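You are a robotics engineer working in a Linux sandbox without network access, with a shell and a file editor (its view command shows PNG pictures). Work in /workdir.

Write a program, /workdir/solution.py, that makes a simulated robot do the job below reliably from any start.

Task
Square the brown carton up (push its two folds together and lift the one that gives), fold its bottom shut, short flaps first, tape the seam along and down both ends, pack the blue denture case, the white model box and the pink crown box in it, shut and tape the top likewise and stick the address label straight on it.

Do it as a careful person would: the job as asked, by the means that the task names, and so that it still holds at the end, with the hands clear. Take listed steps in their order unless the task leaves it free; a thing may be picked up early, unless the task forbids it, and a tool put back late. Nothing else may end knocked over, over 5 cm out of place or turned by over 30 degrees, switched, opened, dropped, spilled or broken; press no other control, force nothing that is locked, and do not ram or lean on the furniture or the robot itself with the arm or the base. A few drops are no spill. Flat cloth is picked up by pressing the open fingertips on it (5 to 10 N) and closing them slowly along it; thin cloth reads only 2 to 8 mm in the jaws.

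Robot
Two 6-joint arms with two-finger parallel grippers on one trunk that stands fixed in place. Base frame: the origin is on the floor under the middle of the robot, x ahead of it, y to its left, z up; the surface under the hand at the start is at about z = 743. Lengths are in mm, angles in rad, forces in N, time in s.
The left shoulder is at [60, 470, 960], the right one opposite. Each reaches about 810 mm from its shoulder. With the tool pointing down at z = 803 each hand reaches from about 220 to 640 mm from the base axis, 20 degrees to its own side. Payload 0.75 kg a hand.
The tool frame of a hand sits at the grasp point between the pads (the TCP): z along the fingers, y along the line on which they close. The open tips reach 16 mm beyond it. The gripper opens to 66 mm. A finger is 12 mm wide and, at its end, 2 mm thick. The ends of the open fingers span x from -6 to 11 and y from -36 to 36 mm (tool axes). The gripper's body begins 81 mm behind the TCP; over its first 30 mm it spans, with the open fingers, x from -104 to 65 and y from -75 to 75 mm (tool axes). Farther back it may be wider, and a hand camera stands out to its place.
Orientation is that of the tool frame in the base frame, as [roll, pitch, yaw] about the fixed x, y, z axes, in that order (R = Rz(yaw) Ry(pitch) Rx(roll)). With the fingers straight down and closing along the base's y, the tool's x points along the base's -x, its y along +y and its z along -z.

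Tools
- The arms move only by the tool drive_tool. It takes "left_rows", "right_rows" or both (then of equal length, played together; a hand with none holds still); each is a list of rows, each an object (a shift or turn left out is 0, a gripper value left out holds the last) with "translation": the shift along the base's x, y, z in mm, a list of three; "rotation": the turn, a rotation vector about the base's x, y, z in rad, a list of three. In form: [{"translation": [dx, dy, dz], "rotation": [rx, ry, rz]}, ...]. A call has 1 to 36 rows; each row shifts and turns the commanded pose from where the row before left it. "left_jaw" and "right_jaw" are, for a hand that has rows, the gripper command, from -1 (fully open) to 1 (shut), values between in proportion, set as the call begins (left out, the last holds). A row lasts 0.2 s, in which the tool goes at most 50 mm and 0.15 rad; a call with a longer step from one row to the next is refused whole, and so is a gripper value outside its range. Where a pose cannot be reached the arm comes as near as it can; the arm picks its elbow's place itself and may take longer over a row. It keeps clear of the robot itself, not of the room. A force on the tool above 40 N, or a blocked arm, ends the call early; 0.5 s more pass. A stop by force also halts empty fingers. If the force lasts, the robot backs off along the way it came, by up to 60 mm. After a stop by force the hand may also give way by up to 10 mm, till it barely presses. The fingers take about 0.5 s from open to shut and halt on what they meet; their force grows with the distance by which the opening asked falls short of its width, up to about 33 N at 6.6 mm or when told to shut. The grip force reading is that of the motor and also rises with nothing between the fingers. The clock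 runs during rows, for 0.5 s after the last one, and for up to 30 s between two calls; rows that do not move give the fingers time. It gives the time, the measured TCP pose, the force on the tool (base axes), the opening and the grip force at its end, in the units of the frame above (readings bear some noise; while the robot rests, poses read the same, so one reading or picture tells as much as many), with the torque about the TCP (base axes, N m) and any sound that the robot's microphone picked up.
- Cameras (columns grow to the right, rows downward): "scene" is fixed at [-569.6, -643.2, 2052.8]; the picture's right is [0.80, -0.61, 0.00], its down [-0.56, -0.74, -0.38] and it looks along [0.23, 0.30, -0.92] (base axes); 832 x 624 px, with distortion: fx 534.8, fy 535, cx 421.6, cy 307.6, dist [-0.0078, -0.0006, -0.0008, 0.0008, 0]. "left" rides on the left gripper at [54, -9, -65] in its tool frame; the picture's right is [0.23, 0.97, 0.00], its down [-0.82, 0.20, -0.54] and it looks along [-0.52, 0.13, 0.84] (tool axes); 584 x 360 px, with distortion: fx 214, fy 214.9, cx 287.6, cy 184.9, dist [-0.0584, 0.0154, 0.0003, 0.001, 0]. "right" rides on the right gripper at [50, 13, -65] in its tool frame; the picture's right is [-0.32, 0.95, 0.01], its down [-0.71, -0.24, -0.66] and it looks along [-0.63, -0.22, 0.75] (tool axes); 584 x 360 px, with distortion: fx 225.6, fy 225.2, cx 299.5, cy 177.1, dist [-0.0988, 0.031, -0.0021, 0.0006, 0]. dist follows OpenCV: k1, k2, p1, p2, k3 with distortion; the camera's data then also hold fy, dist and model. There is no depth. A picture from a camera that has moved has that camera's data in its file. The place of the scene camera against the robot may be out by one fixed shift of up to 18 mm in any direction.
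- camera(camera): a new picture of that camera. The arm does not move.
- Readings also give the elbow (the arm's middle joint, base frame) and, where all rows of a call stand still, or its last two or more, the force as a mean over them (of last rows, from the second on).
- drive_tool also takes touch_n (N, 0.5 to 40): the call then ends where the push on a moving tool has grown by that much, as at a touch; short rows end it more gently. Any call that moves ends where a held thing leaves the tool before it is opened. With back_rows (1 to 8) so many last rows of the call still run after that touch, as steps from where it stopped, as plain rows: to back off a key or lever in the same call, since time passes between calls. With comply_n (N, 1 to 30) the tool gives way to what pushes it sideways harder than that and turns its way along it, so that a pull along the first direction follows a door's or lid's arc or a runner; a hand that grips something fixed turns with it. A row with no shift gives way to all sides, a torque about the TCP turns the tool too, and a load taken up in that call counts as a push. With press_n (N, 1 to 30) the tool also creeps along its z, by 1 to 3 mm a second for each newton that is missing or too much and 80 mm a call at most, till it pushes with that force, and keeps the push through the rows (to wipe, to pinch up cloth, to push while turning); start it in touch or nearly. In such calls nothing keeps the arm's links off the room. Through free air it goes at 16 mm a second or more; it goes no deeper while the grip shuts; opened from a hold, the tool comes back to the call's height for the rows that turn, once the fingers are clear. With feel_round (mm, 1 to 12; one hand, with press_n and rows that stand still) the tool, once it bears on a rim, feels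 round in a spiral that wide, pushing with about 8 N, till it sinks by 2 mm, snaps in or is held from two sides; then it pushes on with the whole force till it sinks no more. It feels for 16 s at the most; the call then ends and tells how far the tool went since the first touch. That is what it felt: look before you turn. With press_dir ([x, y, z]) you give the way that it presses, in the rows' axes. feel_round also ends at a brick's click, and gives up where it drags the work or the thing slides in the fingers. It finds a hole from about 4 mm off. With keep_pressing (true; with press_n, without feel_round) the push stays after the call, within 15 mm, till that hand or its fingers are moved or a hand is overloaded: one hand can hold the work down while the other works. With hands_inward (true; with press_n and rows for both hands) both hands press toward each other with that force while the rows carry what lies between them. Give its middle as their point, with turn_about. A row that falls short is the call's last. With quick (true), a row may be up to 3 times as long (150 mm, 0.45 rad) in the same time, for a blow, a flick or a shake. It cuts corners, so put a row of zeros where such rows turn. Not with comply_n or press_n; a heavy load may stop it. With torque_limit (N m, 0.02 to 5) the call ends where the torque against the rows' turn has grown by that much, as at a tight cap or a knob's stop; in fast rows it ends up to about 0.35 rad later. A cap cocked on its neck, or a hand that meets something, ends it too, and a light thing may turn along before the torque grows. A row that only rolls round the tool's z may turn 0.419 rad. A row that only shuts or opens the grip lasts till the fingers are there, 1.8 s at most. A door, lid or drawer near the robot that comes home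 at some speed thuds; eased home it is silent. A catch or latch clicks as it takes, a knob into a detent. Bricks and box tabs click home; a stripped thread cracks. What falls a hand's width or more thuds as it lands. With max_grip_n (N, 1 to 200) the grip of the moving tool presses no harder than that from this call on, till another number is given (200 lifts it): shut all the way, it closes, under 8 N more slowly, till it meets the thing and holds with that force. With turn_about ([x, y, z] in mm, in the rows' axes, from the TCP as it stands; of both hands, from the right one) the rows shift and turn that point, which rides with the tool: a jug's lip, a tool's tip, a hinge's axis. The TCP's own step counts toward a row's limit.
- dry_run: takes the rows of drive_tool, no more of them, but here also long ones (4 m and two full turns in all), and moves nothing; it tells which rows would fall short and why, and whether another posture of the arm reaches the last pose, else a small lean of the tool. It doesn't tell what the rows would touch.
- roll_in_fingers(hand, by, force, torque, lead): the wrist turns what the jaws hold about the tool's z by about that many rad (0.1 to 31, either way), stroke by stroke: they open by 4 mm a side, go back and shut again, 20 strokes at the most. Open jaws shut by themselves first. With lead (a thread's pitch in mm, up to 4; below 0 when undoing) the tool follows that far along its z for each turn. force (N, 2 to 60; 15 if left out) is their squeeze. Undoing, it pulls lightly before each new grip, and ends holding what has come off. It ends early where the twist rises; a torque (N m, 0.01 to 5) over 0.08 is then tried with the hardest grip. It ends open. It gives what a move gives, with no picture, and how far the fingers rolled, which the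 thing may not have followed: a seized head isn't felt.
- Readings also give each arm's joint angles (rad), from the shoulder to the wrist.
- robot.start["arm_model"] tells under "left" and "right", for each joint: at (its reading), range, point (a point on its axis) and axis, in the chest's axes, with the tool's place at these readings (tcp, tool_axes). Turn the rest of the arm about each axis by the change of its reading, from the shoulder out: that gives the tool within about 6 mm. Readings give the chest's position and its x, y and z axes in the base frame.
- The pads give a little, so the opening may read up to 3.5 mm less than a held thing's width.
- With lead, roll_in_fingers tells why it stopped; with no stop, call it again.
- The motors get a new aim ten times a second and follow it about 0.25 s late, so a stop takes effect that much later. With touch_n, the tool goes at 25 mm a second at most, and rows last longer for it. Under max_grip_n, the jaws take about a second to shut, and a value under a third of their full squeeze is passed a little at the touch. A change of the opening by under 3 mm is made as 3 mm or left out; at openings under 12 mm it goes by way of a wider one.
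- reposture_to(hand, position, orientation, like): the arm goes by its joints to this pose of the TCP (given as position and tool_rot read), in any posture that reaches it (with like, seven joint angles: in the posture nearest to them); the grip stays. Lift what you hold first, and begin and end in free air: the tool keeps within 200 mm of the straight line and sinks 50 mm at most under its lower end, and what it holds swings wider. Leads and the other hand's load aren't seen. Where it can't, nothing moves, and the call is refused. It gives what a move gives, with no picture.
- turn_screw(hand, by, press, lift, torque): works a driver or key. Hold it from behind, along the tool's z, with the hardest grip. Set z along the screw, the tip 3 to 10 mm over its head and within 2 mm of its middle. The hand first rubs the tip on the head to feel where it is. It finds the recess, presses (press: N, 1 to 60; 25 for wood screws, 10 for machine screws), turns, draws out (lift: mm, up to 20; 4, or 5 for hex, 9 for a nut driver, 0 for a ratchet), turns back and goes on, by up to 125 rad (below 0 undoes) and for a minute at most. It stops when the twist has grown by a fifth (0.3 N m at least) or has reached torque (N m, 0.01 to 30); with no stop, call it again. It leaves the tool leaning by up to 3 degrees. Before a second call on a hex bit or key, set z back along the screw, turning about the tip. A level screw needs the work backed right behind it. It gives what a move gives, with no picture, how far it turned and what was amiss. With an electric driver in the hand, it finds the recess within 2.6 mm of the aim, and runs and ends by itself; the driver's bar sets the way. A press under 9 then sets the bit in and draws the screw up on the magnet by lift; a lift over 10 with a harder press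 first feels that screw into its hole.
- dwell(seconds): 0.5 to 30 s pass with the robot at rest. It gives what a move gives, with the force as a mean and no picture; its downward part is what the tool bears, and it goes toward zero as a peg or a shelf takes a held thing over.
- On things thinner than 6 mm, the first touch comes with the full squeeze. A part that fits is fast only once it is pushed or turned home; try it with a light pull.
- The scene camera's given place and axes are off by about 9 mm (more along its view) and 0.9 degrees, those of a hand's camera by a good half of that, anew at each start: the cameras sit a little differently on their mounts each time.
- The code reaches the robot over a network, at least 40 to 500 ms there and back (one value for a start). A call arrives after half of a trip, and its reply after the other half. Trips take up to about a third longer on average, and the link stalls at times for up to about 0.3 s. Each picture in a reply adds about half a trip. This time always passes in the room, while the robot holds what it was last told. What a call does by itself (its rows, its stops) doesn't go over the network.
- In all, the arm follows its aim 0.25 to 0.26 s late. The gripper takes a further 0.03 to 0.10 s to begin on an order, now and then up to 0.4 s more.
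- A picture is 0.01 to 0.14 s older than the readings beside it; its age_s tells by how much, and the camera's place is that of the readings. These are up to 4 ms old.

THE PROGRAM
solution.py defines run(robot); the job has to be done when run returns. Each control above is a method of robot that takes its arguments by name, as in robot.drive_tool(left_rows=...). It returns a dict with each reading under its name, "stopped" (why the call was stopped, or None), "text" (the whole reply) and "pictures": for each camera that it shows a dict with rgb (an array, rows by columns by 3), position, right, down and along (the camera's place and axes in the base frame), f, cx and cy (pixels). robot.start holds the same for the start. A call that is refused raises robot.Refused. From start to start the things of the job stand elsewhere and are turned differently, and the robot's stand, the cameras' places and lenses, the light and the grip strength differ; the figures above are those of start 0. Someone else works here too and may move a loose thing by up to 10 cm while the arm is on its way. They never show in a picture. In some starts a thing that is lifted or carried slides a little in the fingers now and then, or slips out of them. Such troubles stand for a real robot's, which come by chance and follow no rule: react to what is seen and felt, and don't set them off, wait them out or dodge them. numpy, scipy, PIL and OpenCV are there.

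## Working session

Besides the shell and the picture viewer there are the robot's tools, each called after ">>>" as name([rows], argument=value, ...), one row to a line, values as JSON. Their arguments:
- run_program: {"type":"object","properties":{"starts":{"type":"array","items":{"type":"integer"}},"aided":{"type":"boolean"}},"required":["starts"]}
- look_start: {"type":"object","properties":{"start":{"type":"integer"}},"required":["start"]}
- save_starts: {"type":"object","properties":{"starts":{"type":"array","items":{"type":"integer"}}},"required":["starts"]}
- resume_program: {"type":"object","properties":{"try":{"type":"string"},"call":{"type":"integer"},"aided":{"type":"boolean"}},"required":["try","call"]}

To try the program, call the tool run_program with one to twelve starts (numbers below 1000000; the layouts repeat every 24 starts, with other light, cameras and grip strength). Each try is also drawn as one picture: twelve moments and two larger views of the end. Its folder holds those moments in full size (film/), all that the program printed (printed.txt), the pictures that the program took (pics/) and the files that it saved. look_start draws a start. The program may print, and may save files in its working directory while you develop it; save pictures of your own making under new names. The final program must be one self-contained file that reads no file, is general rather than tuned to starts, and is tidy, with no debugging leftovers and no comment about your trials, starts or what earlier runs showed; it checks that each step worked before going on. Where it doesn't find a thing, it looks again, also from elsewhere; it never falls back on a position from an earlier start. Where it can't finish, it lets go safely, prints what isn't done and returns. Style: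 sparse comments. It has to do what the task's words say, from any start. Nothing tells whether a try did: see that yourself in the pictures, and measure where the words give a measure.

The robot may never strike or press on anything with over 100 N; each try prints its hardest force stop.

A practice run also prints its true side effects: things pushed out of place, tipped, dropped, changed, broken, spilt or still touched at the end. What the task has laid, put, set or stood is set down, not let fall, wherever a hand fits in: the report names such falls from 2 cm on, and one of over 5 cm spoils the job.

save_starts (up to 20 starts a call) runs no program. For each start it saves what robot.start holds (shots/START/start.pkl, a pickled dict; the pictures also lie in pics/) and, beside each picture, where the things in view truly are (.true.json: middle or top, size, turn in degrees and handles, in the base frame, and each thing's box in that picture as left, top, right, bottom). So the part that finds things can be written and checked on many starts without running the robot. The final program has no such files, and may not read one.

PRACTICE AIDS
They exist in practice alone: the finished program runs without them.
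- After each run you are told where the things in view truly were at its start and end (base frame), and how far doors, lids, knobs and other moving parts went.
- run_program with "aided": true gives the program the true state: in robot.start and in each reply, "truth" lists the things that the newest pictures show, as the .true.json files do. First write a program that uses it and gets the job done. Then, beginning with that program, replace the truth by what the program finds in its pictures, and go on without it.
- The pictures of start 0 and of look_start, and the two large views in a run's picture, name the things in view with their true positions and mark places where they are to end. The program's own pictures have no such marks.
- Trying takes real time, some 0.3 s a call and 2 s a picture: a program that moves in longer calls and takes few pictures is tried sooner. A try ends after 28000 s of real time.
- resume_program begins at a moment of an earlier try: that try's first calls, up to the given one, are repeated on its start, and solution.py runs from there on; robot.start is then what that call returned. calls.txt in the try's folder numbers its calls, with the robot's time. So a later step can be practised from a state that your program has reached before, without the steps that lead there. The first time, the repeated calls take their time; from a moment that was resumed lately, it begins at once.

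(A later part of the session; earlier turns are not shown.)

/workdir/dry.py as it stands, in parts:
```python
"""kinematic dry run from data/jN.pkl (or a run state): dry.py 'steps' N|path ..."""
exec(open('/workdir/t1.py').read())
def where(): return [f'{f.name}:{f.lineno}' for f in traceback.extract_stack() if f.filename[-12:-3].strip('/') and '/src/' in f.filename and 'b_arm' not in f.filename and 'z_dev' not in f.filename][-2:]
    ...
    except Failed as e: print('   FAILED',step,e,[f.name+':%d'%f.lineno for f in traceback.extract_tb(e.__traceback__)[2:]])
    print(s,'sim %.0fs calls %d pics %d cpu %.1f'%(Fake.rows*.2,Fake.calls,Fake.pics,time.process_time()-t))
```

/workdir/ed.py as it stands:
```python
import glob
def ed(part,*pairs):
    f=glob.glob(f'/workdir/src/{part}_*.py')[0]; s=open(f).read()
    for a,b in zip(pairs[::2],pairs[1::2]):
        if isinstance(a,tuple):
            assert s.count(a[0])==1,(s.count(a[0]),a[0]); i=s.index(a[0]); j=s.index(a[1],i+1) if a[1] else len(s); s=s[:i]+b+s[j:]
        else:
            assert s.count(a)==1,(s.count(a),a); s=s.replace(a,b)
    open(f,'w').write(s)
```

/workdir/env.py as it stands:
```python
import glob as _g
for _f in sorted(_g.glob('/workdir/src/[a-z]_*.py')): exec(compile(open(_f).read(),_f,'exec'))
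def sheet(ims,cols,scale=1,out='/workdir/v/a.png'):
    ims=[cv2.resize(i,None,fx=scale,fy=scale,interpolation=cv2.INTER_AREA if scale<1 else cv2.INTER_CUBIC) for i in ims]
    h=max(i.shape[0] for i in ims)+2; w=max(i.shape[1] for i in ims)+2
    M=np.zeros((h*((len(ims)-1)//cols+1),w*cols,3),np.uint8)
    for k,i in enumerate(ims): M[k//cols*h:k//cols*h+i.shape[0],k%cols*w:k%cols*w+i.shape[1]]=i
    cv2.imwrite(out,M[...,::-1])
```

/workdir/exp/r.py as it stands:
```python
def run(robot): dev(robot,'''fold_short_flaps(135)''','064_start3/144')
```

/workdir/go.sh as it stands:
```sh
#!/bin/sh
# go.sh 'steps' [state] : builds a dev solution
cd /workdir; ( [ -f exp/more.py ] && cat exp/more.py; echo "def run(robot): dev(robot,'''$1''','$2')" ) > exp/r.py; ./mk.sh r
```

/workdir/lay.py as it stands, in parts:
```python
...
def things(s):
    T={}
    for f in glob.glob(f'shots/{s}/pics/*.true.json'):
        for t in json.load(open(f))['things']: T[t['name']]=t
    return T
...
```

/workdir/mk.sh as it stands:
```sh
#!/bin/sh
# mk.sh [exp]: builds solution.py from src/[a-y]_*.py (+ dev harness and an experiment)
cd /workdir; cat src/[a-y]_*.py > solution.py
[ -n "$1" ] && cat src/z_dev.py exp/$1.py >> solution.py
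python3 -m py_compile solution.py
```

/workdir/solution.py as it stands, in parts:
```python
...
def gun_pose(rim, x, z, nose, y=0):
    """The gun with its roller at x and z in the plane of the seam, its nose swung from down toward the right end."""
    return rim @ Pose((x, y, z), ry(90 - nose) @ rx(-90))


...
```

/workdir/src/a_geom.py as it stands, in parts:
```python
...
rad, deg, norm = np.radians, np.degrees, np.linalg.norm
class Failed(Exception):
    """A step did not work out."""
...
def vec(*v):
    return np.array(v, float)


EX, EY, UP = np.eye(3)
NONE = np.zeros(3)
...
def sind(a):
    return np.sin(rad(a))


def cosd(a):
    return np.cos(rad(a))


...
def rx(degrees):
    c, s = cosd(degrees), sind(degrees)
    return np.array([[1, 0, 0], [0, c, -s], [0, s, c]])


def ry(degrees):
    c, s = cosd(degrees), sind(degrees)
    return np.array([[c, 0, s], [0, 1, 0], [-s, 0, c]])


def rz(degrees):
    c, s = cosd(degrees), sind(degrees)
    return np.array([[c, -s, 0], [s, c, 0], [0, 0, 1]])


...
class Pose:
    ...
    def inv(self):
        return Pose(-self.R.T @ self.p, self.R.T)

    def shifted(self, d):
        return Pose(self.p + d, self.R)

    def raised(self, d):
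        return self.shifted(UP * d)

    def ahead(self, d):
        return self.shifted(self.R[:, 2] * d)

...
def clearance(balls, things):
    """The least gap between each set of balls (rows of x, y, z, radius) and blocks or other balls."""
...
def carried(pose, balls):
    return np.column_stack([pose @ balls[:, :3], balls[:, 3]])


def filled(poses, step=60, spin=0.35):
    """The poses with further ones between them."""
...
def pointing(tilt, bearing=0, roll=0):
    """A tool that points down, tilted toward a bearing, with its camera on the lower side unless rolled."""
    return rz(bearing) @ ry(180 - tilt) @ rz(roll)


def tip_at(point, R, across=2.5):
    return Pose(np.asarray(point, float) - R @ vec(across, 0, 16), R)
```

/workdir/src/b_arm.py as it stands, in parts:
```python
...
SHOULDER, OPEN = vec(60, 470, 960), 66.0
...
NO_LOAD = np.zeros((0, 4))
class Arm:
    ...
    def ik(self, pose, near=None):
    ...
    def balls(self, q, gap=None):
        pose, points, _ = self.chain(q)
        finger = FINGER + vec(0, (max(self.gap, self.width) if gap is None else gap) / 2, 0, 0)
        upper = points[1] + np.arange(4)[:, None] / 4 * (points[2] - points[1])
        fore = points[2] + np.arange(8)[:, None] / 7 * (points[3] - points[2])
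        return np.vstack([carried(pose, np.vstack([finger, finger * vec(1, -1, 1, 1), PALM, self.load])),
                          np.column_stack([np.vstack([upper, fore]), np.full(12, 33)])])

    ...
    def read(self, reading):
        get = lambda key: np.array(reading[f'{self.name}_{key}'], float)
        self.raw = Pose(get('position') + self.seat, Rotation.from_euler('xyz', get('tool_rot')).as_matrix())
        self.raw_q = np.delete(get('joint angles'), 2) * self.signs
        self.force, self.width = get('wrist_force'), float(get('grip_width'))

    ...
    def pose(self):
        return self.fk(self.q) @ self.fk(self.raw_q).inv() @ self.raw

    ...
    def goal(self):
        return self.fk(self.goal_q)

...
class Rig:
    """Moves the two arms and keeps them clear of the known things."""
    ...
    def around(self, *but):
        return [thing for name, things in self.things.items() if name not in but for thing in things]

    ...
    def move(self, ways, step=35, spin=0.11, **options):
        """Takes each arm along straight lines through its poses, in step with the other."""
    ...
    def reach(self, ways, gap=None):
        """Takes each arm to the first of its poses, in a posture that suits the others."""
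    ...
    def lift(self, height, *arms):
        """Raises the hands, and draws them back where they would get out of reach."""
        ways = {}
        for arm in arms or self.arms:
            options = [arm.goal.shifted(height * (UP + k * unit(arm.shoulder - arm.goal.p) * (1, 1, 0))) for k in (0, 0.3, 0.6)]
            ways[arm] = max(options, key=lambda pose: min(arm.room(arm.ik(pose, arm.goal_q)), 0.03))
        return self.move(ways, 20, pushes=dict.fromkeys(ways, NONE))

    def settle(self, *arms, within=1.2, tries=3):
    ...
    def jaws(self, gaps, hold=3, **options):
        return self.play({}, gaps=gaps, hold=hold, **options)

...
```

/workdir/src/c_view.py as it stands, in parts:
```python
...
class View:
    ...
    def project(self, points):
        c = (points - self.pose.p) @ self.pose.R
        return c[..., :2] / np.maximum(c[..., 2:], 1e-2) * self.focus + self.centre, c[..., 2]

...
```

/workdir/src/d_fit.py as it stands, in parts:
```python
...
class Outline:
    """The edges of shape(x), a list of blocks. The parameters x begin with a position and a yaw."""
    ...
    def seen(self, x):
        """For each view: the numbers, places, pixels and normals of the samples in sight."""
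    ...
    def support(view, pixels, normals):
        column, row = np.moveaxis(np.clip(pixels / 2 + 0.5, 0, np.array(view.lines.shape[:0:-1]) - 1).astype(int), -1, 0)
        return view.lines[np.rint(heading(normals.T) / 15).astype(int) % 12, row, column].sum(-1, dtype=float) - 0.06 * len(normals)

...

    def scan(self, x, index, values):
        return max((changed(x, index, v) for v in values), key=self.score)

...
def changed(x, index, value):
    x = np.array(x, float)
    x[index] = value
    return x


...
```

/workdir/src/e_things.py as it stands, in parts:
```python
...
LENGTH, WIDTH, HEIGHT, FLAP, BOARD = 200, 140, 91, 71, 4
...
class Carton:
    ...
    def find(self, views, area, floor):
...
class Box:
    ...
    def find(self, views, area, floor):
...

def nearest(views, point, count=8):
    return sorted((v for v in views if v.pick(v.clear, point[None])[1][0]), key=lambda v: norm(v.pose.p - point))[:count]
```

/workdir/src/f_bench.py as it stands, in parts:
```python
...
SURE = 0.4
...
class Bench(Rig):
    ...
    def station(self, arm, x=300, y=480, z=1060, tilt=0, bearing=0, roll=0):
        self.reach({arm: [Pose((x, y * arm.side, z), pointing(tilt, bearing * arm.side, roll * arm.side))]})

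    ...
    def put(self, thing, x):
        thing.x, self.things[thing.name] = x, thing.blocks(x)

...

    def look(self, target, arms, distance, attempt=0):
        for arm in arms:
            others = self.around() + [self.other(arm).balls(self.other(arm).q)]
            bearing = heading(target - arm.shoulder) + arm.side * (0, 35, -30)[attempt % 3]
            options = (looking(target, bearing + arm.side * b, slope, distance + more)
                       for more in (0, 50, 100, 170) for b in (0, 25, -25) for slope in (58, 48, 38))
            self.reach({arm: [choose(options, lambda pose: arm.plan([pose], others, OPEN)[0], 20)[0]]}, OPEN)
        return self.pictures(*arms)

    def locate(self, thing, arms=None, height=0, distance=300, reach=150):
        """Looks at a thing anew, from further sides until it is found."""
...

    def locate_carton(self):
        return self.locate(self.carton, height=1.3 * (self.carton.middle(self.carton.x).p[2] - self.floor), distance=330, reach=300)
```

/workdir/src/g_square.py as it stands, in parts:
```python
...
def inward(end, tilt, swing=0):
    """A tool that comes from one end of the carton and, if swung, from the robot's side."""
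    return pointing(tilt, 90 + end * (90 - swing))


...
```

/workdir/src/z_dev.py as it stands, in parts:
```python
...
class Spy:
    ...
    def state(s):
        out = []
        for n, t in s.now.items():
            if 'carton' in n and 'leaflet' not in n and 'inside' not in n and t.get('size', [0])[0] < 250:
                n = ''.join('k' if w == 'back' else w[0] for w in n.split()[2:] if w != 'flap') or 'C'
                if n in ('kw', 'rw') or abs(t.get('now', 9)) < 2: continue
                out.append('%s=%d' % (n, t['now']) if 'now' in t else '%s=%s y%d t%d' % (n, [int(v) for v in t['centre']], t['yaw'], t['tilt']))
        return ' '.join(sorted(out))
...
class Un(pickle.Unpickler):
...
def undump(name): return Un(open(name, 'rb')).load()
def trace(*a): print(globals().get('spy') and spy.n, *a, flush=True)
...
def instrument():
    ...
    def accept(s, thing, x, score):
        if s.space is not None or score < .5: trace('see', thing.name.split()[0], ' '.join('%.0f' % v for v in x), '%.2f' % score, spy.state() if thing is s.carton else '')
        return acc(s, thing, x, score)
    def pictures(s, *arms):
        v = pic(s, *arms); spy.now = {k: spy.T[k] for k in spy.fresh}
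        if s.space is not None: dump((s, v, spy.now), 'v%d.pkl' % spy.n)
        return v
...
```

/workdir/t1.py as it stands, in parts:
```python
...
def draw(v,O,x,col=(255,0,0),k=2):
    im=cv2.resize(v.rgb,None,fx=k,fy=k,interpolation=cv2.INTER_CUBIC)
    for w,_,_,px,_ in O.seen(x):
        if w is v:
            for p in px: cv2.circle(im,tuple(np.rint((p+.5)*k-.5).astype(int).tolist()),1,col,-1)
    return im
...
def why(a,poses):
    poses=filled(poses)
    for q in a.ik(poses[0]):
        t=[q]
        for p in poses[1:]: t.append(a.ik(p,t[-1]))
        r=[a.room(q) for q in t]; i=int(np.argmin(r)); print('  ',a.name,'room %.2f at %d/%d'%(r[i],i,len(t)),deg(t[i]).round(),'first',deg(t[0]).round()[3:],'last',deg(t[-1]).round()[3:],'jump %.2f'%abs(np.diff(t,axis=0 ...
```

```bash
cd /workdir && cat runs/065_start3/log.txt
```

```text
#145 fold_short_flaps:1307 L tip -138,1,62 lag -0,-1,-3 push 0,0,0 F 2,-0,4 w62
#146 fold_short_flaps:1307 L tip -140,1,45 lag 0,-1,-3 push 0,0,0 F 2,2,3 w62
#147 fold_short_flaps:1307 R tip 139,-1,40 lag 1,1,2 push 0,0,0 F 0,1,2 w62
#148 fold_short_flaps:1308 L tip -115,-0,44 lag 1,0,-2 push 0,0,0 F -6,-4,1 w62 R tip 114,-2,38 lag 1,2,4 push 0,0,0 F 1,6,-4 w62
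#149 fold_short_flaps:1309 L tip -114,2,42 lag -0,-2,-0 push 0,0,0 F -6,-2,3 w62 R tip 114,1,43 lag 1,-1,-1 push 0,0,0 F -0,0,-5 w62
#150 fold_short_flaps:1310 L tip -104,3,43 lag -0,-2,-1 push 0,0,0 F -7,-3,3 w62 R tip 107,3,43 lag -2,-3,-1 push 0,0,0 F 1,5,-5 w62
#151 fold_short_flaps:1312 L tip -86,2,45 lag 2,-2,4 push 3,-0,-1 F -13,-3,2 w62 R tip 91,4,46 lag -7,-4,3 push -3,0,-1 F 9,3,0 w62
#152 fold_short_flaps:1312 L tip -67,1,37 lag 1,-1,1 push 2,0,-2 F -6,-0,-3 w62 R tip 69,3,38 lag -4,-3,0 push -2,-0,-2 F 5,1,-3 w62
#153 fold_short_flaps:1312 L tip -52,2,26 lag -0,-1,-5 push 1,-0,-3 F -10,-2,3 w62 R tip 55,3,21 lag -3,-3,0 push -1,0,-3 F 3,-0,-1 w62
#154 fold_short_flaps:1312 L tip -46,1,7 lag -1,-1,-6 push 0,-0,-3 F 1,0,5 w62 R tip 51,3,1 lag -4,-3,0 push -0,0,-3 F 1,2,7 w62
#155 fold_short_flaps:1312 L tip -47,0,-12 lag -3,-0,-6 push -1,0,-3 F 2,-1,8 w62 R tip 51,7,3 lag -1,-7,-20 push 1,-0,-3 F 1,4,29 w62
#156    stopped in row 4 (right hand): the force on the tool passed its limit at 42 N (the readings are from after the stop); the commanded pose is now the measured one
#156 fold_short_flaps:1312 L tip -50,3,-10 lag -10,-3,-24 push -2,-0,-2 F -4,-2,1 w62 R tip 51,11,5 lag 9,-10,-39 push 2,0,-2 F -0,-1,1 w62
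#157 fold_short_flaps:1314 L tip -45,-0,29 lag -5,0,-11 push 0,0,0 F 11,3,0 w62 R tip 50,3,25 lag 0,-3,-8 push 0,0,0 F -1,3,-1 w62
#158 fold_short_flaps:1316 L tip -45,-1,118 lag -5,1,-11 push 0,0,0 F -1,0,-4 w62 R tip 49,4,116 lag 1,-3,-8 push 0,0,0 F 1,1,-3 w62
#159 look:1081 L tip -132,-37,193 lag -5,-3,-13 push 0,0,0 F 9,4,4 w66
#160 look:1081 R tip 63,-83,212 lag 1,-3,-10 push 0,0,0 F -1,1,-4 w66
```

```bash
cd /workdir && cat > sv.py <<'E'
"""sv.py run/vN [-n]: refit the carton on a saved look and draw it"""
exec(open('/workdir/t1.py').read())
ims=[]
for f in sys.argv[1:]:
    if f[0]=='-': continue
    job,views,T=undump(f'runs/{f}.pkl'); c=job.carton; t=time.process_time()
    x,s=c.find(views,(c.x-300,c.x+300),job.floor); S=Spy.__new__(Spy); S.now=T
    print(f,'prior',c.x.round(),'\n  fit',x.round(),'%.2f'%s,S.state(),'cpu %.1f'%(time.process_time()-t))
    O=Outline(c.blocks,x,views,step=12); ims+=[draw(v,O,x,k=1)[::-1,::-1] for v in views]
sheet(ims,2)
E
export OMP_NUM_THREADS=1; python3 sv.py 064_start3/v116 064_start3/v82
```

```text
064_start3/v116 prior [ 358. -174.  741.  -84.    0.    0.    0.    0.    0.] 
  fit [ 361. -192.  741.  -83.   -2.    0.    0.    0.    0.] 0.43 C=[358, -162, 743] y-83 t0 lw=79 cpu 0.5
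064_start3/v82 prior [ 345. -125.  742.  -86.   88.    0.    0.    0.    0.] 
  fit [ 353. -125.  741.  -84.   88.    0.    0.    0.    0.] 0.50 lw=2 cpu 0.5
```

View /workdir/v/a.png

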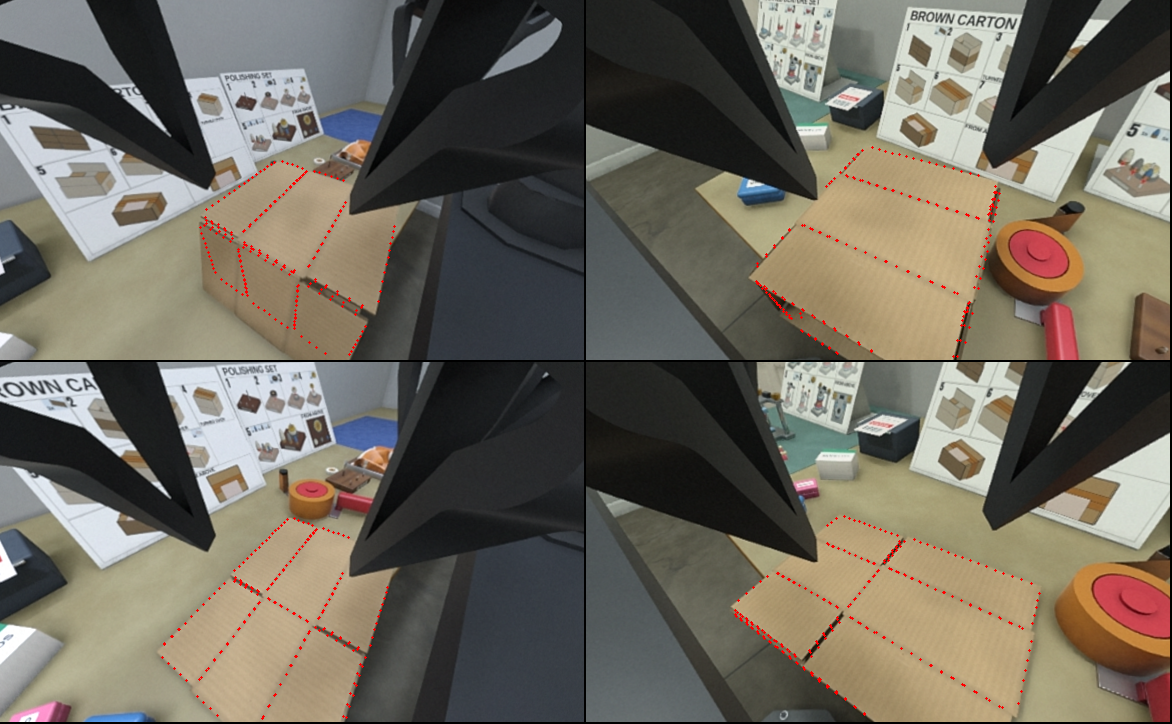

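```bash
cd /workdir && python3 - <<'E'
from ed import ed
ed('e',"            x = outline.scan(x, 4, x[4] + np.arange(-16, 17, 2))\n",
"""            lean = vec(*rz(x[3])[:, 0] * -self.lying * WIDTH / 2 * sind(1), 0, 1, 0, 0, 0, 0)
            x = max((x + k * lean for k in range(-20, 21, 2)), key=outline.score)
""")
ed('g',"(120, 3, 1.5), (105, 3, 1), (90, 3, 0))","(120, 3, 1.5), (106, 2, 0.5))")
ed('h',"vec(end * (2 + off), 0, 50)","vec(end * (2 + off), 0, 42)","for a in (0, 45, 90, 135)]","for a in (0, 45, 92)]",
 "def fold_short_flaps(self, deepest):","def fold_short_flaps(self):","np.linspace(0, deepest, 13)[1:].reshape(6, 2)","np.linspace(0, 92, 9)[1:].reshape(4, 2)",
 "for a in np.linspace(deepest, 75, 4)]","for a in (80, 65)]","0.56 * deepest - 8","48")
E
export OMP_NUM_THREADS=1; python3 sv.py 064_start3/v116; for e in 28 29 30 31; do echo "# e$e"; cat exp/e$e.py; done; for r in 053 055 056 057 058; do echo "## $r"; cut -c1-260 runs/${r}_start3/printed.txt; done
```

```text
064_start3/v116 prior [ 358. -174.  741.  -84.    0.    0.    0.    0.    0.] 
  fit [ 360. -178.  741.  -83.   10.    0.    0.    0.    0.] 0.57 C=[358, -162, 743] y-83 t0 lw=79 cpu 0.8
# e28
def run(robot):
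    global GH
    setup(robot); load('053_start3/e'); S=stand(); GH=Pose(*pickle.load(open('/workdir/runs/044_start3/gh.pkl','rb')))
    fit=(lambda:0) if 'dry' in os.environ.get('D','') else regrip
    regrip()
    P=lambda z:palm(S,35,-55,z,az=34,t=60)
    rig.swing({L:L.plan([P(70).shifted(vec(-90,80,0)),P(0)])[1][0]},gaps={L:0}); rig.move({L:P(20)}); rig.move({L:P(0)},step=6,pushes={L:-UP*15})
    probe(S,[(135,-62,-85)],(0,0),'by'); fit()
    probe(S,[(113,-62,-85),(113,-75,-85)],(-6,0),'low wall')
    probe(S,[(150,-45,-70),(230,-45,-60),(230,-45,-25)],(0,0),'away'); snap(rig,'scene')
    probe(S,[(130,35,-35),(-70,30,-35)],(0,0),'over',step=25); fit()
    probe(S,[(-70,12,-32),(-97,12,-32)],(0,-5),'top')
    probe(S,[(-132,14,-35),(-135,-5,-30),(-130,-32,-12)],(0,0),'back'); save('a')
    probe(S,[(-113,-32,-8)],(5,0),'press')
    probe(S,[(-113,-32,-5),(-113,-15,-10)],(9,0),'press')
    probe(S,[(-140,-10,-30),(-140,35,-40),(130,55,-40)],(0,0),'off',step=20)
    rig.move({L:[L.goal.shifted(UP*50),palm(S,-120,-140,90,az=65,t=45)]},pushes={L:0*UP})
    lookat(L,S@vec(-180,-30,70),S@vec(-80,0,0)); sf('look'); save('e')
# e29
def run(robot):
    setup(robot); load('053_start3/e'); S=stand()
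    rig.move({L:L.goal.shifted(vec(-20,100,80))})
    T=lambda t,z,x=500:Pose((x,-400,z),rz(rad(13))@gunhold(t).R)
    rig.move({R:[T(40,1100),T(-22,1060,470)]},hold=2); snap(rig,'right'); gb('back')
    laygun(); rig.move({R:R.goal.shifted(UP*120)}); save('g')
    S=drag(R,S,Pose((415,-70,903),rz(rad(-140))),(84,-27),0)
    S=drag(R,S,Pose((415,-70,903),rz(rad(-250))),(50,60),90); save('a')
# e30
def run(robot):
    global GH
    setup(robot); load('056_start3/a'); S=Pose((411,-29,903),rz(rad(-61))); GH=Pose(*pickle.load(open('/workdir/runs/044_start3/gh.pkl','rb')))
    def info():
        t=spy.T['red tape gun']; g=R.pose@GH.inv(); print('    lag',(S.R.T@(R.aim.p-R.raw.p)).round(),'F',(S.R.T@R.force).round(),'w axis',(100*S.R.T@g.R[:,2]).round(),t['yaw'],t['tilt'],t.get('size'))
    probe(S,[(114,-25,-85)],(-2,0),'soft'); info()
    probe(S,[(114,-3,-85)],(-2,0),'up'); info()
    for f in (3,4,5,6,7,8,10,12):
        probe(S,[(114,-3,-85)],(-f,0),'wall %g'%f,hold=4); info()
        if spy.heard: break
    print(spy.T['red tape gun'])
    snap(rig,'scene')
# e31
def run(robot):
    global GH
    setup(robot); load('047_start3/a'); S=Pose((411,-29,903),rz(rad(-61))); GH=Pose(*pickle.load(open('/workdir/runs/044_start3/gh.pkl','rb')))
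    fit=(lambda:0) if 'dry' in os.environ.get('D','') else regrip
    def go(x,y,z,roll=0,yaw=0,f=0,psi=-28,step=8,hold=0):
        spy.heard=[]; rig.move({R:gunat(S@Pose((x,y,z),rx(rad(roll))@rz(rad(yaw))),0,0,psi)@GH},step=step,pushes={R:UP*(4.5-f)},hold=hold); return spy.heard
    def cut():
        go(70,0,60,step=20); print('cut',go(190,0,70,step=25))
    def rep(tag):
        snap(rig,'right'); print(tag,(S.inv()@roller()[0]).round(),(100*S.R.T@(R.pose@GH.inv()).R[:,2]).round())
    for name,vals in (('y',(30,24,20,16,12,8,4)),('y',(-30,-24,-20,-16,-12,-8)),('roll',(-12,-8,-6,-4,-3,-2,-1,0)),('yaw',(25,18,12,8,4,0))):
        for i,v in enumerate(vals):
            k=dict(y=0); k[name]=v
            if i==0: go(60,z=30,step=20,**k)
            h=go(60,z=11+abs(k.get('roll',0))*.4,f=4,hold=3,**k)
            if h: rep((name,v,h)); break
        cut()
    go(90,0,25,step=20); print(go(90,0,11,f=4,hold=2)); print('rev',go(60,0,11,f=4),go(30,0,11,f=4)); rep('rev'); snap(rig,'scene')
## 053
143 4 (-106,-5,-8) true [-113.   -5.  -20.] 1
145 6 (-100,-5,-8) true [-113.   -0.  -20.] 2
147 8 (-90,-15,-8) true [-112.    7.  -30.] 4
149 10 (-83,-2,-8) true [-114.   11.  -14.] 6
149 stuck [-3. 11. -0.] [27. 23.  5.] C=[340, -64, 857] y-62 t90 fb=90 ft=5 kb=90 rb=90
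151 wall (-82,-3,-15) true [-116.   16.  -14.] 7
153 edge (-107,17,-30) true [-86.   8.  11.] -5
155 over (-94,15,-30) true [-91.   7.  11.] -1
158 top (-96,15,-28)rip (-93,15,-28) true [-89.   6.  11.] -2
saved b at call 158
160 aside [ 0.  1. -0.] [-3. -2.  3.] C=[341, -63, 857] y-62 t90 fb=90 ft=4 kb=90 rb=90
165 along (-41,9,-20)rip (27,10,-20)rip, rip (96,9,-20)rip, rip true [95. -2. 12.] 1
saved c at call 165
168 tilt (131,13,-20) (129,4,-80) true [133.   2.  -9.] -2
170 drop (124,-31,-80) true [126.  -4. -34.] -0
173 down (100,-35,-80)rip (100,-52,-80) true [108.  11. -74.] -5
saved d at call 173
177 away (153,-51,-70) (232,-48,-60)snap (228,-46,-25) true [249.  14. -50.] -5
178 end [-0.  1. -0.] [-3. -1. -1.] C=[338, -59, 857] y-60 t90 fb=90 ft=3 kb=90 rb=90
182 look [ 1. -1.  2.] [-2. -1. -1.] C=[341, -58, 858] y-60 t90 fb=90 ft=1 kb=90 lb=90 lw=90 rb=90
saved e at call 182
## 055
188 by (136,-69,-85) true [136.  -1. -72.] 1
191 low wall (104,-72,-85) (102,-80,-85) true [102.  -1. -83.] -0
195 away (152,-51,-70) (232,-47,-60) (229,-46,-25) true [228.   1. -46.] -0
199 over (135,30,-35) (-68,29,-35) true [-69.  -3.  30.] -1
202 top (-67,9,-32) (-93,8,-32)rip true [-97.  -5.  10.] 1
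206 back (-125,13,-35)snap (-132,-4,-30) (-131,-29,-12) true [-137.   -6.  -29.] 1
saved a at call 206
208 press (-94,-27,-8)rip true [-128.   -6.  -26.] 7
211 press (-81,-26,-5) (-81,-16,-10) true [-128.   -4.  -13.] 9
215 off (-131,-14,-30) (-132,30,-40) (135,51,-40)snap true [126. -21.  54.] 2
219 look [ 1. -1.  2.] [ 2. -1.  0.] C=[335, -48, 858] y-59 t90 fb=90 ft=1 kb=90 lb=90 lw=90 rb=90
saved e at call 219
## 056
153 by (143,39,-30) (140,12,-80) true [141. -11.   3.] -1
155 by (131,-33,-80) true [131.  -3. -32.] 1
157 wall 1.5 (114,-37,-80) true [116.  -2. -42.] -1
159 wall 3 (111,-37,-80) true [115.   5. -51.] -4
161 wall 5 (107,-36,-80) true [116.   9. -58.] -5
163 wall 8 (107,-37,-80) true [116.   9. -58.] -5
saved a at call 163
166 up (107,-24,-80) (107,-11,-80) true [115.  11. -33.] -5
168 corner (105,-6,-75) true [115.   9. -27.] -6
172 rev (102,-5,-60) (95,-7,-45)rip (82,-6,-40)rip true [121. -13. -22.] -11
177 off (43,59,-40)rip (146,57,-40) true [170.  -1.  46.] -7
## 057
165 soft (109,-31,-85) true [115.   2. -61.] -5
    lag [-2.  2. 14.] F [ 2.  2. -2.] w axis [ -1. 100.   0.] 120.0 93 [307.0, 125.0, 58.0]
167 up (110,-12,-85) true [115.   1. -40.] -5
    lag [-3.  2. 31.] F [ 7.  7. -9.] w axis [ -1. 100.  -1.] 120.0 93 [307.0, 125.0, 58.0]
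169 wall 3 (110,-11,-85) true [115.   1. -40.] -5
    lag [-12.   4.  30.] F [ 5.  3. -9.] w axis [ -1. 100.  -1.] 120.0 93 [307.0, 125.0, 58.0]
171 wall 4 (110,-11,-85)rip true [115.   1. -40.] -5
    lag [-17.   5.  29.] F [ 6.  4. -8.] w axis [ -1. 100.  -1.] 120.0 93 [307.0, 125.0, 58.0]
{'name': 'red tape gun', 'centre': [533.0, -242.0, 942.0], 'size': [307.0, 125.0, 58.0], 'yaw': 120.0, 'tilt': 93, 'foot_top_z': [849.0, 1035.0], 'handles': [[580.0, -324.0, 943.0]]}
## 058
('y', 20, ['rip']) [60. 10. 12.] [  0. 100.   1.]
cut ['snap']
cut []
('roll', -12, ['rip']) [ 59. -12.  15.] [ -0.  98. -21.]
cut ['snap']
('yaw', 18, ['rip']) [ 63. -11.  12.] [-31.  95.   0.]
cut ['snap']
['rip']
rev ['rip'] ['rip']
rev [ 34. -11.  12.] [  1. 100.   1.]
```

```bash
cd /workdir && python3 - <<'E'
from ed import ed
ed('d',"    def scan(self, x, index, values):",'''    def best(self, x, options):
        """The best of many options that are seen much like x."""
        points = np.array([self.points(self.shape(option)) for option in options])
        return options[np.argmax(sum(self.support(view, view.project(points[:, own])[0], normals)
                                     for view, own, _, _, normals in self.seen(x)))]

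    def scan(self, x, index, values):''')
ed('e',"def nearest(views",'''class HeldGun(Gun):
    """Its x holds how far the gun has slipped in the fingers, and its swing, pry and twist between them."""
    bulk = vec((0, 0, 14, 15), (0, 0, -14, 15), (-35, 18, 0, 30), (-180, 36, 0, 18),
               *[(30 * cosd(a) - 107, 30 * sind(a) + 60, 0, 29) for a in range(0, 360, 60)])

    def __init__(self, arm):
        self.arm, self.x = arm, vec(0, 0, 0, 138, 0, 0)

    @staticmethod
    def grip(x):
        return Pose(x[:3] + vec(-236, 36, -4), rx(x[5]) @ rz(-x[4]) @ pointing(x[3])).ahead(-13)

    def find(self, views):
        hand = self.arm.pose
        shape = lambda x: [pose @ part for pose in [hand @ self.grip(x).inv()] for part in self.parts]
        outline = Outline(shape, self.x, views)
        x = outline.best(self.x, [vec(slip, 0, 0, swing, pry, 0) for slip in self.x[0] + np.arange(-14, 29, 7)
                                  for swing in self.x[3] + np.arange(-20, 13, 2) for pry in range(-8, 11, 2)])
        return outline.refine(x, (6, 2, 4, 3, 3, 3))


def nearest(views''')
ed('f',"def look(self, target, arms, distance, attempt=0):","def look(self, target, arms, distance, attempt=0, slopes=(58, 48, 38)):",
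"for slope in (58, 48, 38))","for slope in slopes)",
"    def locate_carton(self):",'''    def approach(self, thing, arm, plan, gap):
        """Takes a hand to the second pose of the way that plan gives, and again if the thing has been moved meanwhile."""
        for _ in range(4):
            self.reach({arm: plan()}, gap)
            self.move({arm: plan()[1]})
            outline = Outline(thing.blocks, thing.x, self.pictures(arm), step=4)
            if self.accept(thing, *outline.refine(thing.x, (2, 2, 0, 2), (4, 3, 2, 1.5, 1))):
                return plan()
            self.move({arm: plan()[0]})
            self.locate(thing, [arm])
        raise Failed(f'the {thing.name} does not stay in its place')

    def locate_carton(self):''')
ed('z',"spy.state() if thing is s.carton else ''","spy.state() if thing is s.carton else [(t['centre'], t['yaw']) for n, t in spy.now.items() if n.endswith(thing.name)]")
E
cat > src/i_tape.py <<'E'

# ---------------------------------------------------------------- taping

def gun_arc(gun, angle):
    """The hand that holds the lying gun up by its handle while its nose stays on the table."""
    return gun @ Pose(vec(10, 36, -28) + ry(angle) @ vec(-246, 0, 24), pointing(5 + 0.3 * angle)).ahead(-13)


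def gun_pose(rim, x, z, nose):
    """The gun with its roller at x and z in the plane of the seam, its nose swung from down toward the right end."""
    return rim @ Pose((x, 0, z), ry(90 - nose) @ rx(-90))


def tent_pose(rim, z):
    return rim @ tip_at((-72, 0, z + 2), inward(-1, 36), 8)


def rest_pose(rim, z=0):
    return rim @ tip_at((-20, -56, z + 2), inward(-1, 48, 45), 8)


SHOWN = 60, 85, -20


class Taping(Bench):
    def taping_ways(self, rim):
        stroke = ((-135, -34, 3), (-114, 12, -3), (30, 10, -30), SHOWN, (128, 10, -70), (114, -48, -70), (215, -30, -60))
        grip = HeldGun.grip(HeldGun(self.right).x)
        return [{self.left: [tent_pose(rim, 60), tent_pose(rim, 0)], self.right: [gun_pose(rim, *s) @ grip for s in stroke]},
                {self.left: [rest_pose(rim, 60), rest_pose(rim)]}]

    def carry_gun(self, *swings):
        self.right.load = np.vstack([carried(self.held.grip(changed(self.held.x, 3, s)).inv(), self.held.bulk) for s in swings])

    def take_gun(self):
        right, gun = self.right, self.gun

        def plan():
            arc = [gun_arc(gun.pose(gun.x), a) for a in range(0, 73, 12)]
            return [arc[0].raised(110), arc[0].raised(45)] + arc + [arc[-1].raised(70)]

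        for _ in range(3):
            way = self.approach(gun, right, plan, 46)
            self.move({right: way[2].raised(26)})
            self.settle(right)
            self.move({right: way[2]}, 10)
            self.settle(right)
            self.jaws({right: 0}, 4, max_grip_n=200)
            if 15 < right.width < 26:
                right.weight = 3
                self.move({right: way[3:-1]}, 20)
                right.weight = 4.5
                self.move({right: way[-1]}, 15, hold=2)
            if 15 < right.width < 30:
                break
            right.weight = 0
            self.jaws({right: 50})
            self.lift(60, right)
            self.locate(gun, [right])
        else:
            raise Failed('the tape gun does not stay in the hand')
        del self.things[gun.name]
        self.held = HeldGun(right)
        self.carry_gun(95, 115, 138)
        self.station(self.left, y=350)
        shown = gun_pose(self.carton.rim, *SHOWN) @ self.held.grip(self.held.x)
        self.reach({right: [shown] + self.taping_ways(self.carton.rim)[0][right]})
        self.move({right: shown @ Pose(R=ry(-22))}, spin=0.06, hold=3)
        self.move({right: shown}, spin=0.06)

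    def lay_gun(self):
        right, place = self.right, self.gun.pose(self.gun.x)
        arc = [gun_arc(place @ Pose(EX * self.held.x[0]), a) for a in range(72, -1, -6)]
        arc = [pose.shifted(place.R @ (ry(a) @ EX - EX) * self.held.x[0]) for pose, a in zip(arc, range(72, -1, -6))]
        self.carry_gun(95, 115, 138)
        self.station(right, 420, 440, 1090, 15)
        self.station(right, 380, 440, 1070, -17)
        self.carry_gun(97)
        self.reach({right: [arc[0].raised(50)] + arc})
        self.settle(right, within=3)
        right.weight = 3
        self.move({right: arc[0]}, 8)
        right.weight = 1
        self.move({right: arc[1:]}, 20, hold=2)
        right.weight, right.load = 0, NO_LOAD
        self.jaws({right: 46})
        self.lift(90, right)
        self.put(self.gun, self.gun.x)
        self.locate(self.gun, [right])

    def measure_gun(self):
        """Shows the gun to the left hand's camera, which sees the carton too."""
        self.guide(self.carton.rim, [SHOWN], step=25)
        views = []
        for attempt in range(3):
            views += self.look(self.carton.rim @ (20, 0, 80), [self.left], 340, attempt, (28, 20, 38))
            if attempt:
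                x, share = self.held.find(views)
                trace('held', x.round(), round(share, 2), true_grip(self))
                if share > SURE:
                    self.held.x = x
                    self.carry_gun(x[3])
                    self.accept(self.carton, *self.carton.find(views, None, self.floor))
                    return views
        raise Failed('the tape gun is not to be seen in the hand')

    def guide(self, rim, stops, push=(0, 0), step=8, pry=None, hold=0):
        """Takes the roller through the stops. Returns what was heard."""
        if pry is not None:
            self.held.x[4] = pry
        grip, self.heard = self.held.grip(self.held.x), ''
        way = filled([self.right.goal @ grip.inv()] + [gun_pose(rim, *stop) for stop in stops], 500, 0.08)
        self.move({self.right: [gun @ grip for gun in way[1:]]}, step, hold=hold,
                  pushes={self.right: rim.R @ vec(push[0], 0, push[1])})
        return self.heard

    def stick(self, rim, clear, touching, push, pry):
        """Presses the roller on, a little to either side if need be, until the tape takes."""
        loose = self.held.x[4]
        for k, y in enumerate((0, 0, 8, -8, 15, -15)):
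            line = rim @ Pose(EY * y)
            self.guide(line, [clear], pry=loose)
            self.settle(self.right, within=2)
            if 'rip' in self.guide(line, [touching], vec(*push) * (1.25 if k else 1), 6, pry, 4):
                return line
        raise Failed('the tape does not take')

    def hold_flaps(self):
        left, rim = self.left, self.carton.rim
        self.reach({left: [tent_pose(rim, 75).ahead(-30), tent_pose(rim, 0)]}, OPEN)
        self.move({left: tent_pose(rim, 55)})
        self.settle(left)
        self.move({left: tent_pose(rim, 18)}, 6, pushes={left: -8 * UP})
        self.move({left: tent_pose(rim, 0)}, 6, pushes={left: -14 * UP}, gaps={left: 36}, hold=2)

    def hold_edge(self):
        left, rim = self.left, self.carton.rim
        self.reach({left: [rest_pose(rim, 30).ahead(-40), rest_pose(rim)]}, 14)
        self.move({left: rest_pose(rim, 16)})
        self.settle(left, within=2)
        self.move({left: rest_pose(rim)}, 5, pushes={left: -14 * UP}, hold=1)

    def let_go(self):
        self.move({self.left: [self.left.goal.raised(25), self.left.goal.raised(50).ahead(-50)]}, 12, pushes={self.left: NONE})

    def tape_right(self, start=25):
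        """Tapes from the middle of the seam over the right end and down."""
        line = self.stick(self.carton.rim, (start, 35, -30), (start, 12, -30), (0, -7), -1)
        heard = self.guide(line, [(92, 12, -30)], (1, -7), 6)
        self.guide(line, [(128, 16, -35), (130, 6, -70), (128, -18, -70)], step=14)
        heard = self.guide(line, [(113, -18, -70)], (-6, 0), 5, hold=4)
        heard += self.guide(line, [(110, -14, -70), (110, -46, -70)], (-7, -1), 4, hold=2)
        heard += self.guide(line, [(150, -40, -66), (225, -30, -58), (215, 50, -30)], step=14)
        self.put(self.carton, changed(self.carton.x, range(5, 9), 90))

    def tape_left(self, end=40):
        """Tapes up the left end and along the seam."""
        rim = self.carton.rim
        self.guide(rim, [(-100, 45, -15), (-140, 20, -5)], step=25)
        line = self.stick(rim, (-134, -34, -2), (-114, -34, -3), (4, 0), 7)
        self.guide(line, [(-114, -8, -3)], (4, 1), 4)
        self.guide(line, [(-116, 16, -10), (-88, 22, -28)], step=12, pry=2)
        self.guide(line, [(-88, 12, -28)], (0, -7), 5, 0, 3)
        self.guide(line, [(end, 12, -30)], (1, -7), 7)
        self.guide(line, [(end + 10, 60, -30), (end + 130, 70, -30)], step=20)

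E
cat >> src/z_dev.py <<'E'
def true_grip(job):
    t = spy.now.get('red tape gun') if 'spy' in globals() else None
    if not t: return ''
    c, h = job.right.pose.inv() @ vec(*t['centre']), job.right.pose.inv() @ vec(*t['handles'][0]); d = c - h
    return 'true swing %.0f pry %.0f h %s' % (deg(np.arctan2(d[2], -d[0])), deg(np.arcsin(d[1] / norm(d)) - np.arctan2(17, 93)), h.round())
E
cat > dry_more.py <<'E'
HeldGun.find=lambda s,v:(changed(s.x,4,0),1)
class _O:
    def __init__(s,*a,**k): pass
    def refine(s,x,*a): return x,1
Outline=_O
_p=Rig.play
def _play(s,tracks,pushes=None,gaps=None,**o):
    r=_p(s,tracks,pushes,gaps,**o); s.heard='rip snap'; names=[f.name for f in traceback.extract_stack()]
    if 'take_gun' in names and s.right.gap==0: s.right.width=20
    return r
Rig.play=_play
E
export OMP_NUM_THREADS=1; python3 dry.py 'take_gun measure_gun hold_flaps tape_right let_go measure_gun hold_edge tape_left let_go measure_gun lay_gun locate_carton' 064_start3/214 -c
```

```text
   FAILED take_gun the work is out of reach of the right arm ['take_gun:67', 'reach:303']
064_start3/214 sim 18s calls 8 pics 1 cpu 0.0
```

```bash
cd /workdir && python3 - <<'E'
from ed import ed
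ed('i',"def gun_arc(gun, angle):","def gun_arc(gun, angle, slip=0):","vec(-246, 0, 24)","vec(slip - 246, 0, 24)",
("        arc = [gun_arc(place @ Pose","        self.carry_gun(95, 115, 138)\n        self.station(right"),"        arc = [gun_arc(place, a, self.held.x[0]) for a in range(72, -1, -6)]\n")
exec(open('t1.py').read())
job=undump('runs/064_start3/214.pkl')[0]
w=job.taping_ways(job.carton.rim)[0][job.right]
why(job.right,w)
for p in w: print(p.p.round(),[deg(q).round() for q in job.right.ik(p)])
print(deg(job.right.ik(gun_arc(job.gun.pose(job.gun.x),72))[0]))
E
```

```text
   right room -0.04 at 0/19 [ 78.  53.   7. -44.  96.  51.] first [-44.  96.  51.] last [ 77.  73. -54.] jump 0.53
   right room -1.77 at 16/19 [ -22.    4.  138.  274.  -70. -246.] first [ 136.  -96. -129.] last [ 257.  -73. -234.] jump 0.53
[ 321.   88. 1112.] [array([ 78.,  53.,   7., -44.,  96.,  51.]), array([  78.,   53.,    7.,  136.,  -96., -129.])]
[ 330.   43. 1161.] [array([ 75.,  34.,  32., -41.,  87.,  57.]), array([  75.,   34.,   32.,  139.,  -87., -123.])]
[ 382. -210. 1143.] [array([ 41., -20., 111.,  -7.,  35.,  47.]), array([  41.,  -20.,  111.,  173.,  -35., -133.])]
[ 380. -199. 1230.] [array([ 47., -14.,  87., -16.,  59.,  46.]), array([  47.,  -14.,   87.,  164.,  -59., -134.])]
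[ 427. -430. 1031.] [array([-25.,  -4., 133.,  88.,  71., -52.]), array([-25.,  -4., 133., -92., -71., 128.])]
[ 424. -417.  973.] [array([-22.,   4., 138.,  94.,  70., -66.]), array([-22.,   4., 138., -86., -70., 114.])]
[ 440. -492. 1027.] [array([-33.,  -1., 124.,  77.,  73., -54.]), array([ -33.,   -1.,  124., -103.,  -73.,  126.])]
[12.3 10.2 93.4  0.1 49.8 -0.3]
```

```bash
cd /workdir && python3 - <<'E'
from ed import ed
ed('i',"def gun_pose(rim, x, z, nose):","def gun_pose(rim, x, z, nose, lean=0):","Pose((x, 0, z), ry(90 - nose)","Pose((x, 0, z), rx(lean) @ ry(90 - nose)",
"((-135, -34, 3), (-114, 12, -3),","((-135, -34, 1, 9), (-114, 12, -1, 9),",
"(-140, 20, -5)]","(-138, 20, -10, 9)]","(-134, -34, -2), (-114, -34, -3)","(-132, -34, -5, 9), (-114, -34, -3, 9)","(-114, -8, -3)]","(-114, -8, -5, 9)]","(-116, 16, -10)","(-116, 16, -12, 6)")
E
export OMP_NUM_THREADS=1; S='take_gun measure_gun hold_flaps tape_right let_go measure_gun hold_edge tape_left let_go measure_gun lay_gun locate_carton'; python3 dry.py "$S" 064_start3/214 -c; ./go.sh "$S" 064_start3/214
```

```text
    arms 3 ['stick:121', 'guide:112']
    arms -1 ['stick:123', 'guide:112']
    arms -1 ['tape_left:160', 'guide:112']
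    arms 2 ['tape_left:161', 'guide:112']
    right table -227 ['lay_gun:83']
064_start3/214 sim 144s calls 55 pics 11 cpu 0.3
```

```bash
cd /workdir && export OMP_NUM_THREADS=1; python3 - <<'E'
exec(open('t1.py').read())
job=undump('runs/064_start3/214.pkl')[0]; L,R=job.arms; rim=job.carton.rim; job.held=HeldGun(R); job.carry_gun(138)
g=HeldGun.grip(job.held.x)
B=np.vstack([R.balls(R.ik(gun_pose(rim,*s)@g)[0],20) for s in ((-114,-34,-3,9),(-114,-8,-5,9),(-88,12,-28),(-40,12,-30),(0,12,-30))])
for x,y,t,sw in ((-20,-56,48,45),(-20,-60,55,45),(0,-60,55,50),(-20,-60,55,55),(-20,-60,60,45),(-40,-60,60,55),(10,-60,62,45)):
    p=rim@tip_at((x,y,2),inward(-1,t,sw),8); m,tr=L.plan([p.ahead(-50),p],job.around('carton'),14); b=L.balls(tr[-1],14); c=clearance(b[:,None],[B]); print(x,y,t,sw,round(m),deg(tr[-1]).round(),c.min().round(),c.argmin())
E
```

```text
-20 -56 48 45 36 [-75.  32.  83.  53.  38. -77.] 1.0 35
-20 -60 55 45 39 [-77.  32.  88.  70.  37. -95.] 13.0 18
0 -60 55 50 34 [-78.  37.  78.  65.  44. -91.] 21.0 0
-20 -60 55 55 35 [-79.  36.  81.  66.  48. -96.] 23.0 0
-20 -60 60 45 40 [ -78.   32.   91.   82.   38. -107.] 17.0 18
-40 -60 60 55 39 [ -80.   33.   90.   77.   48. -108.] 23.0 0
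10 -60 62 45 36 [ -78.   37.   83.   82.   39. -104.] 21.0 0
```

```bash
cd /workdir && export OMP_NUM_THREADS=1; python3 - <<'E'
from ed import ed
ed('i',"(-20, -56, z + 2), inward(-1, 48, 45)","(-15, -57, z + 2), inward(-1, 55, 55)")
E
S='take_gun measure_gun hold_flaps tape_right let_go measure_gun hold_edge tape_left let_go measure_gun lay_gun locate_carton'; python3 dry.py "$S" 064_start3/214; ./go.sh "$S" 064_start3/214
```

```text
064_start3/214 sim 145s calls 55 pics 11 cpu 0.4
```

>>> resume_program(try="064_start3", call=214, aided=true)

```text
start 3: the program ran to its end; ended at 577 s after 80 calls; force stops 1, the hardest at 43 N; side effects: wj carton front bottom is still touched; wj gun is still touched; picture: runs/066_start3/film.png
truly, at the start (base frame, mm): brown carton middle [384.0, -32.0, 743.0], turned -72.0 degrees; blue denture case middle [373.0, 136.0, 761.0], turned 132.0 degrees; brown carton inside top [347.0, -44.0, 815.0], turned -72.0 degrees; white model box middle [559.0, 181.0, 765.0], turned -59.0 degrees; pink crown box middle [458.0, 172.0, 754.0], turned 147.0 degrees; address label middle [696.0, 163.0, 816.0], turned -87.0 degrees; brown carton back bottom flap middle [351.0, -190.0, 752.0], turned to 0.0 degrees (shut 90.0, open 0.0); brown carton front bottom flap middle [307.0, -57.0, 743.0], turned to 0.0 degrees (shut 90.0, open 0.0); brown carton left bottom flap middle [301.0, -28.0, 749.0], turned to 0.0 degrees (shut 90.0, open 0.0); brown carton back wall middle [428.0, -164.0, 752.0], turned to 178.0 degrees (shut 90.0, open 0.0); brown carton left wall middle [375.0, -3.0, 749.0], turned to 2.0 degrees (shut 90.0, open 0.0); brown carton right bottom flap middle [365.0, -217.0, 745.0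], turned to -0.0 degrees (shut 90.0, open 0.0); brown carton left top flap middle [448.0, 21.0, 749.0], turned to 0.0 degrees (shut 90.0, open 0.0); brown carton right wall middle [438.0, -193.0, 745.0], turned to 2.0 degrees (shut 90.0, open 0.0); brown carton back top flap middle [506.0, -139.0, 752.0], turned to 0.0 degrees (shut 90.0, open 0.0); brown carton front top flap middle [461.0, -6.0, 743.0], turned to 0.0 degrees (shut 90.0, open 0.0)
truly, at the end (base frame, mm): brown carton middle [301.0, -106.0, 858.0], turned -78.0 degrees; blue denture case middle [373.0, 136.0, 761.0], turned 132.0 degrees; brown carton inside top [371.0, -91.0, 897.0], turned -78.0 degrees; white model box middle [559.0, 181.0, 765.0], turned -59.0 degrees; pink crown box middle [458.0, 172.0, 754.0], turned 147.0 degrees; address label middle [696.0, 163.0, 816.0], turned -87.0 degrees; brown carton front bottom flap middle [336.0, -98.0, 903.0], turned to 90.2 degrees (shut 90.0, open 0.0); brown carton left bottom flap middle [358.0, -26.0, 899.0], turned to 89.8 degrees (shut 90.0, open 0.0); brown carton back bottom flap middle [406.0, -84.0, 903.0], turned to 90.1 degrees (shut 90.0, open 0.0); brown carton right bottom flap middle [384.0, -156.0, 899.0], turned to 89.8 degrees (shut 90.0, open 0.0); brown carton left wall middle [350.0, 9.0, 858.0], turned to 89.8 degrees (shut 90.0, open 0.0); red tape gun middle [297.0, 58.0, 1007.0], turned 56.0 degrees; brown carton front top flap middle [301.0, -106.0, 776.0], turned to 0.5 degrees (shut 90.0, open 0.0); brown carton back wall middle [441.0, -77.0, 858.0], turned to 90.2 degrees (shut 90.0, open 0.0); brown carton right wall middle [392.0, -191.0, 858.0], turned to 89.8 degrees (shut 90.0, open 0.0); brown carton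 left top flap middle [351.0, 9.0, 780.0], turned to 0.0 degrees (shut 90.0, open 0.0)
truly, parts that move: brown carton back bottom flap turns from 90 (shut) to 0 (open) degrees: 0 at the start, -0.1 to 90.3 on the way, 90.1 at the end; brown carton front bottom flap turns from 90 (shut) to 0 (open) degrees: 0 at the start, 0 to 90.2 on the way, 90.2 at the end; brown carton left bottom flap turns from 90 (shut) to 0 (open) degrees: 0 at the start, 0 to 114.1 on the way, 89.8 at the end; brown carton back wall turns from 90 (shut) to 0 (open) degrees: 178 at the start, 88.8 to 178 on the way, 90.2 at the end; brown carton left wall turns from 90 (shut) to 0 (open) degrees: 2 at the start, 2 to 91.2 on the way, 89.8 at the end; brown carton right bottom flap turns from 90 (shut) to 0 (open) degrees: -0 at the start, -0 to 90.9 on the way, 89.8 at the end; brown carton left top flap turns from 90 (shut) to 0 (open) degrees: 0 at the start, 0 to 0 on the way, 0 at the end; brown carton right wall turns from 90 (shut) to 0 (open) degrees: 2 at the start, 2 to 91.2 on the way, 89.8 at the end
218 see tape 481 -353 771 12 0.20 [([449.0, -366.0, 770.0], 13.0)]
225 see tape 482 -354 770 13 0.64 [([449.0, -366.0, 770.0], 13.0)]
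229 see tape 483 -353 770 13 0.67 [([449.0, -366.0, 770.0], 13.0)]
241 == take_gun cpu 1
248 held [ -4.   2.   5. 130.  -0.   1.] 0.59 true swing 131 pry -0 h [ 3.  3. 18.]
248 see carton 371 -89 741 -78 0 84 88 43 44 0.74 C=[300, -101, 858] y-78 t90 fb=44 kb=43 lb=86 lw=89 rb=86
248 == measure_gun cpu 3
253 == hold_flaps cpu 3
260 == tape_right cpu 3
261 == let_go cpu 3
268 held [ -6.   2.   5. 128.  -2.   1.] 0.57 true swing 129 pry -2 h [ 3.  4. 20.]
268 see carton 370 -89 741 -78 1 81 89 87 89 0.62 C=[300, -101, 858] y-78 t90 fb=90 kb=90 lb=89 lw=89 rb=89
268 == measure_gun cpu 5
274 == hold_edge cpu 5
294 FAILED tape_left the tape does not take ['tape_left:1572', 'stick:1538']
```

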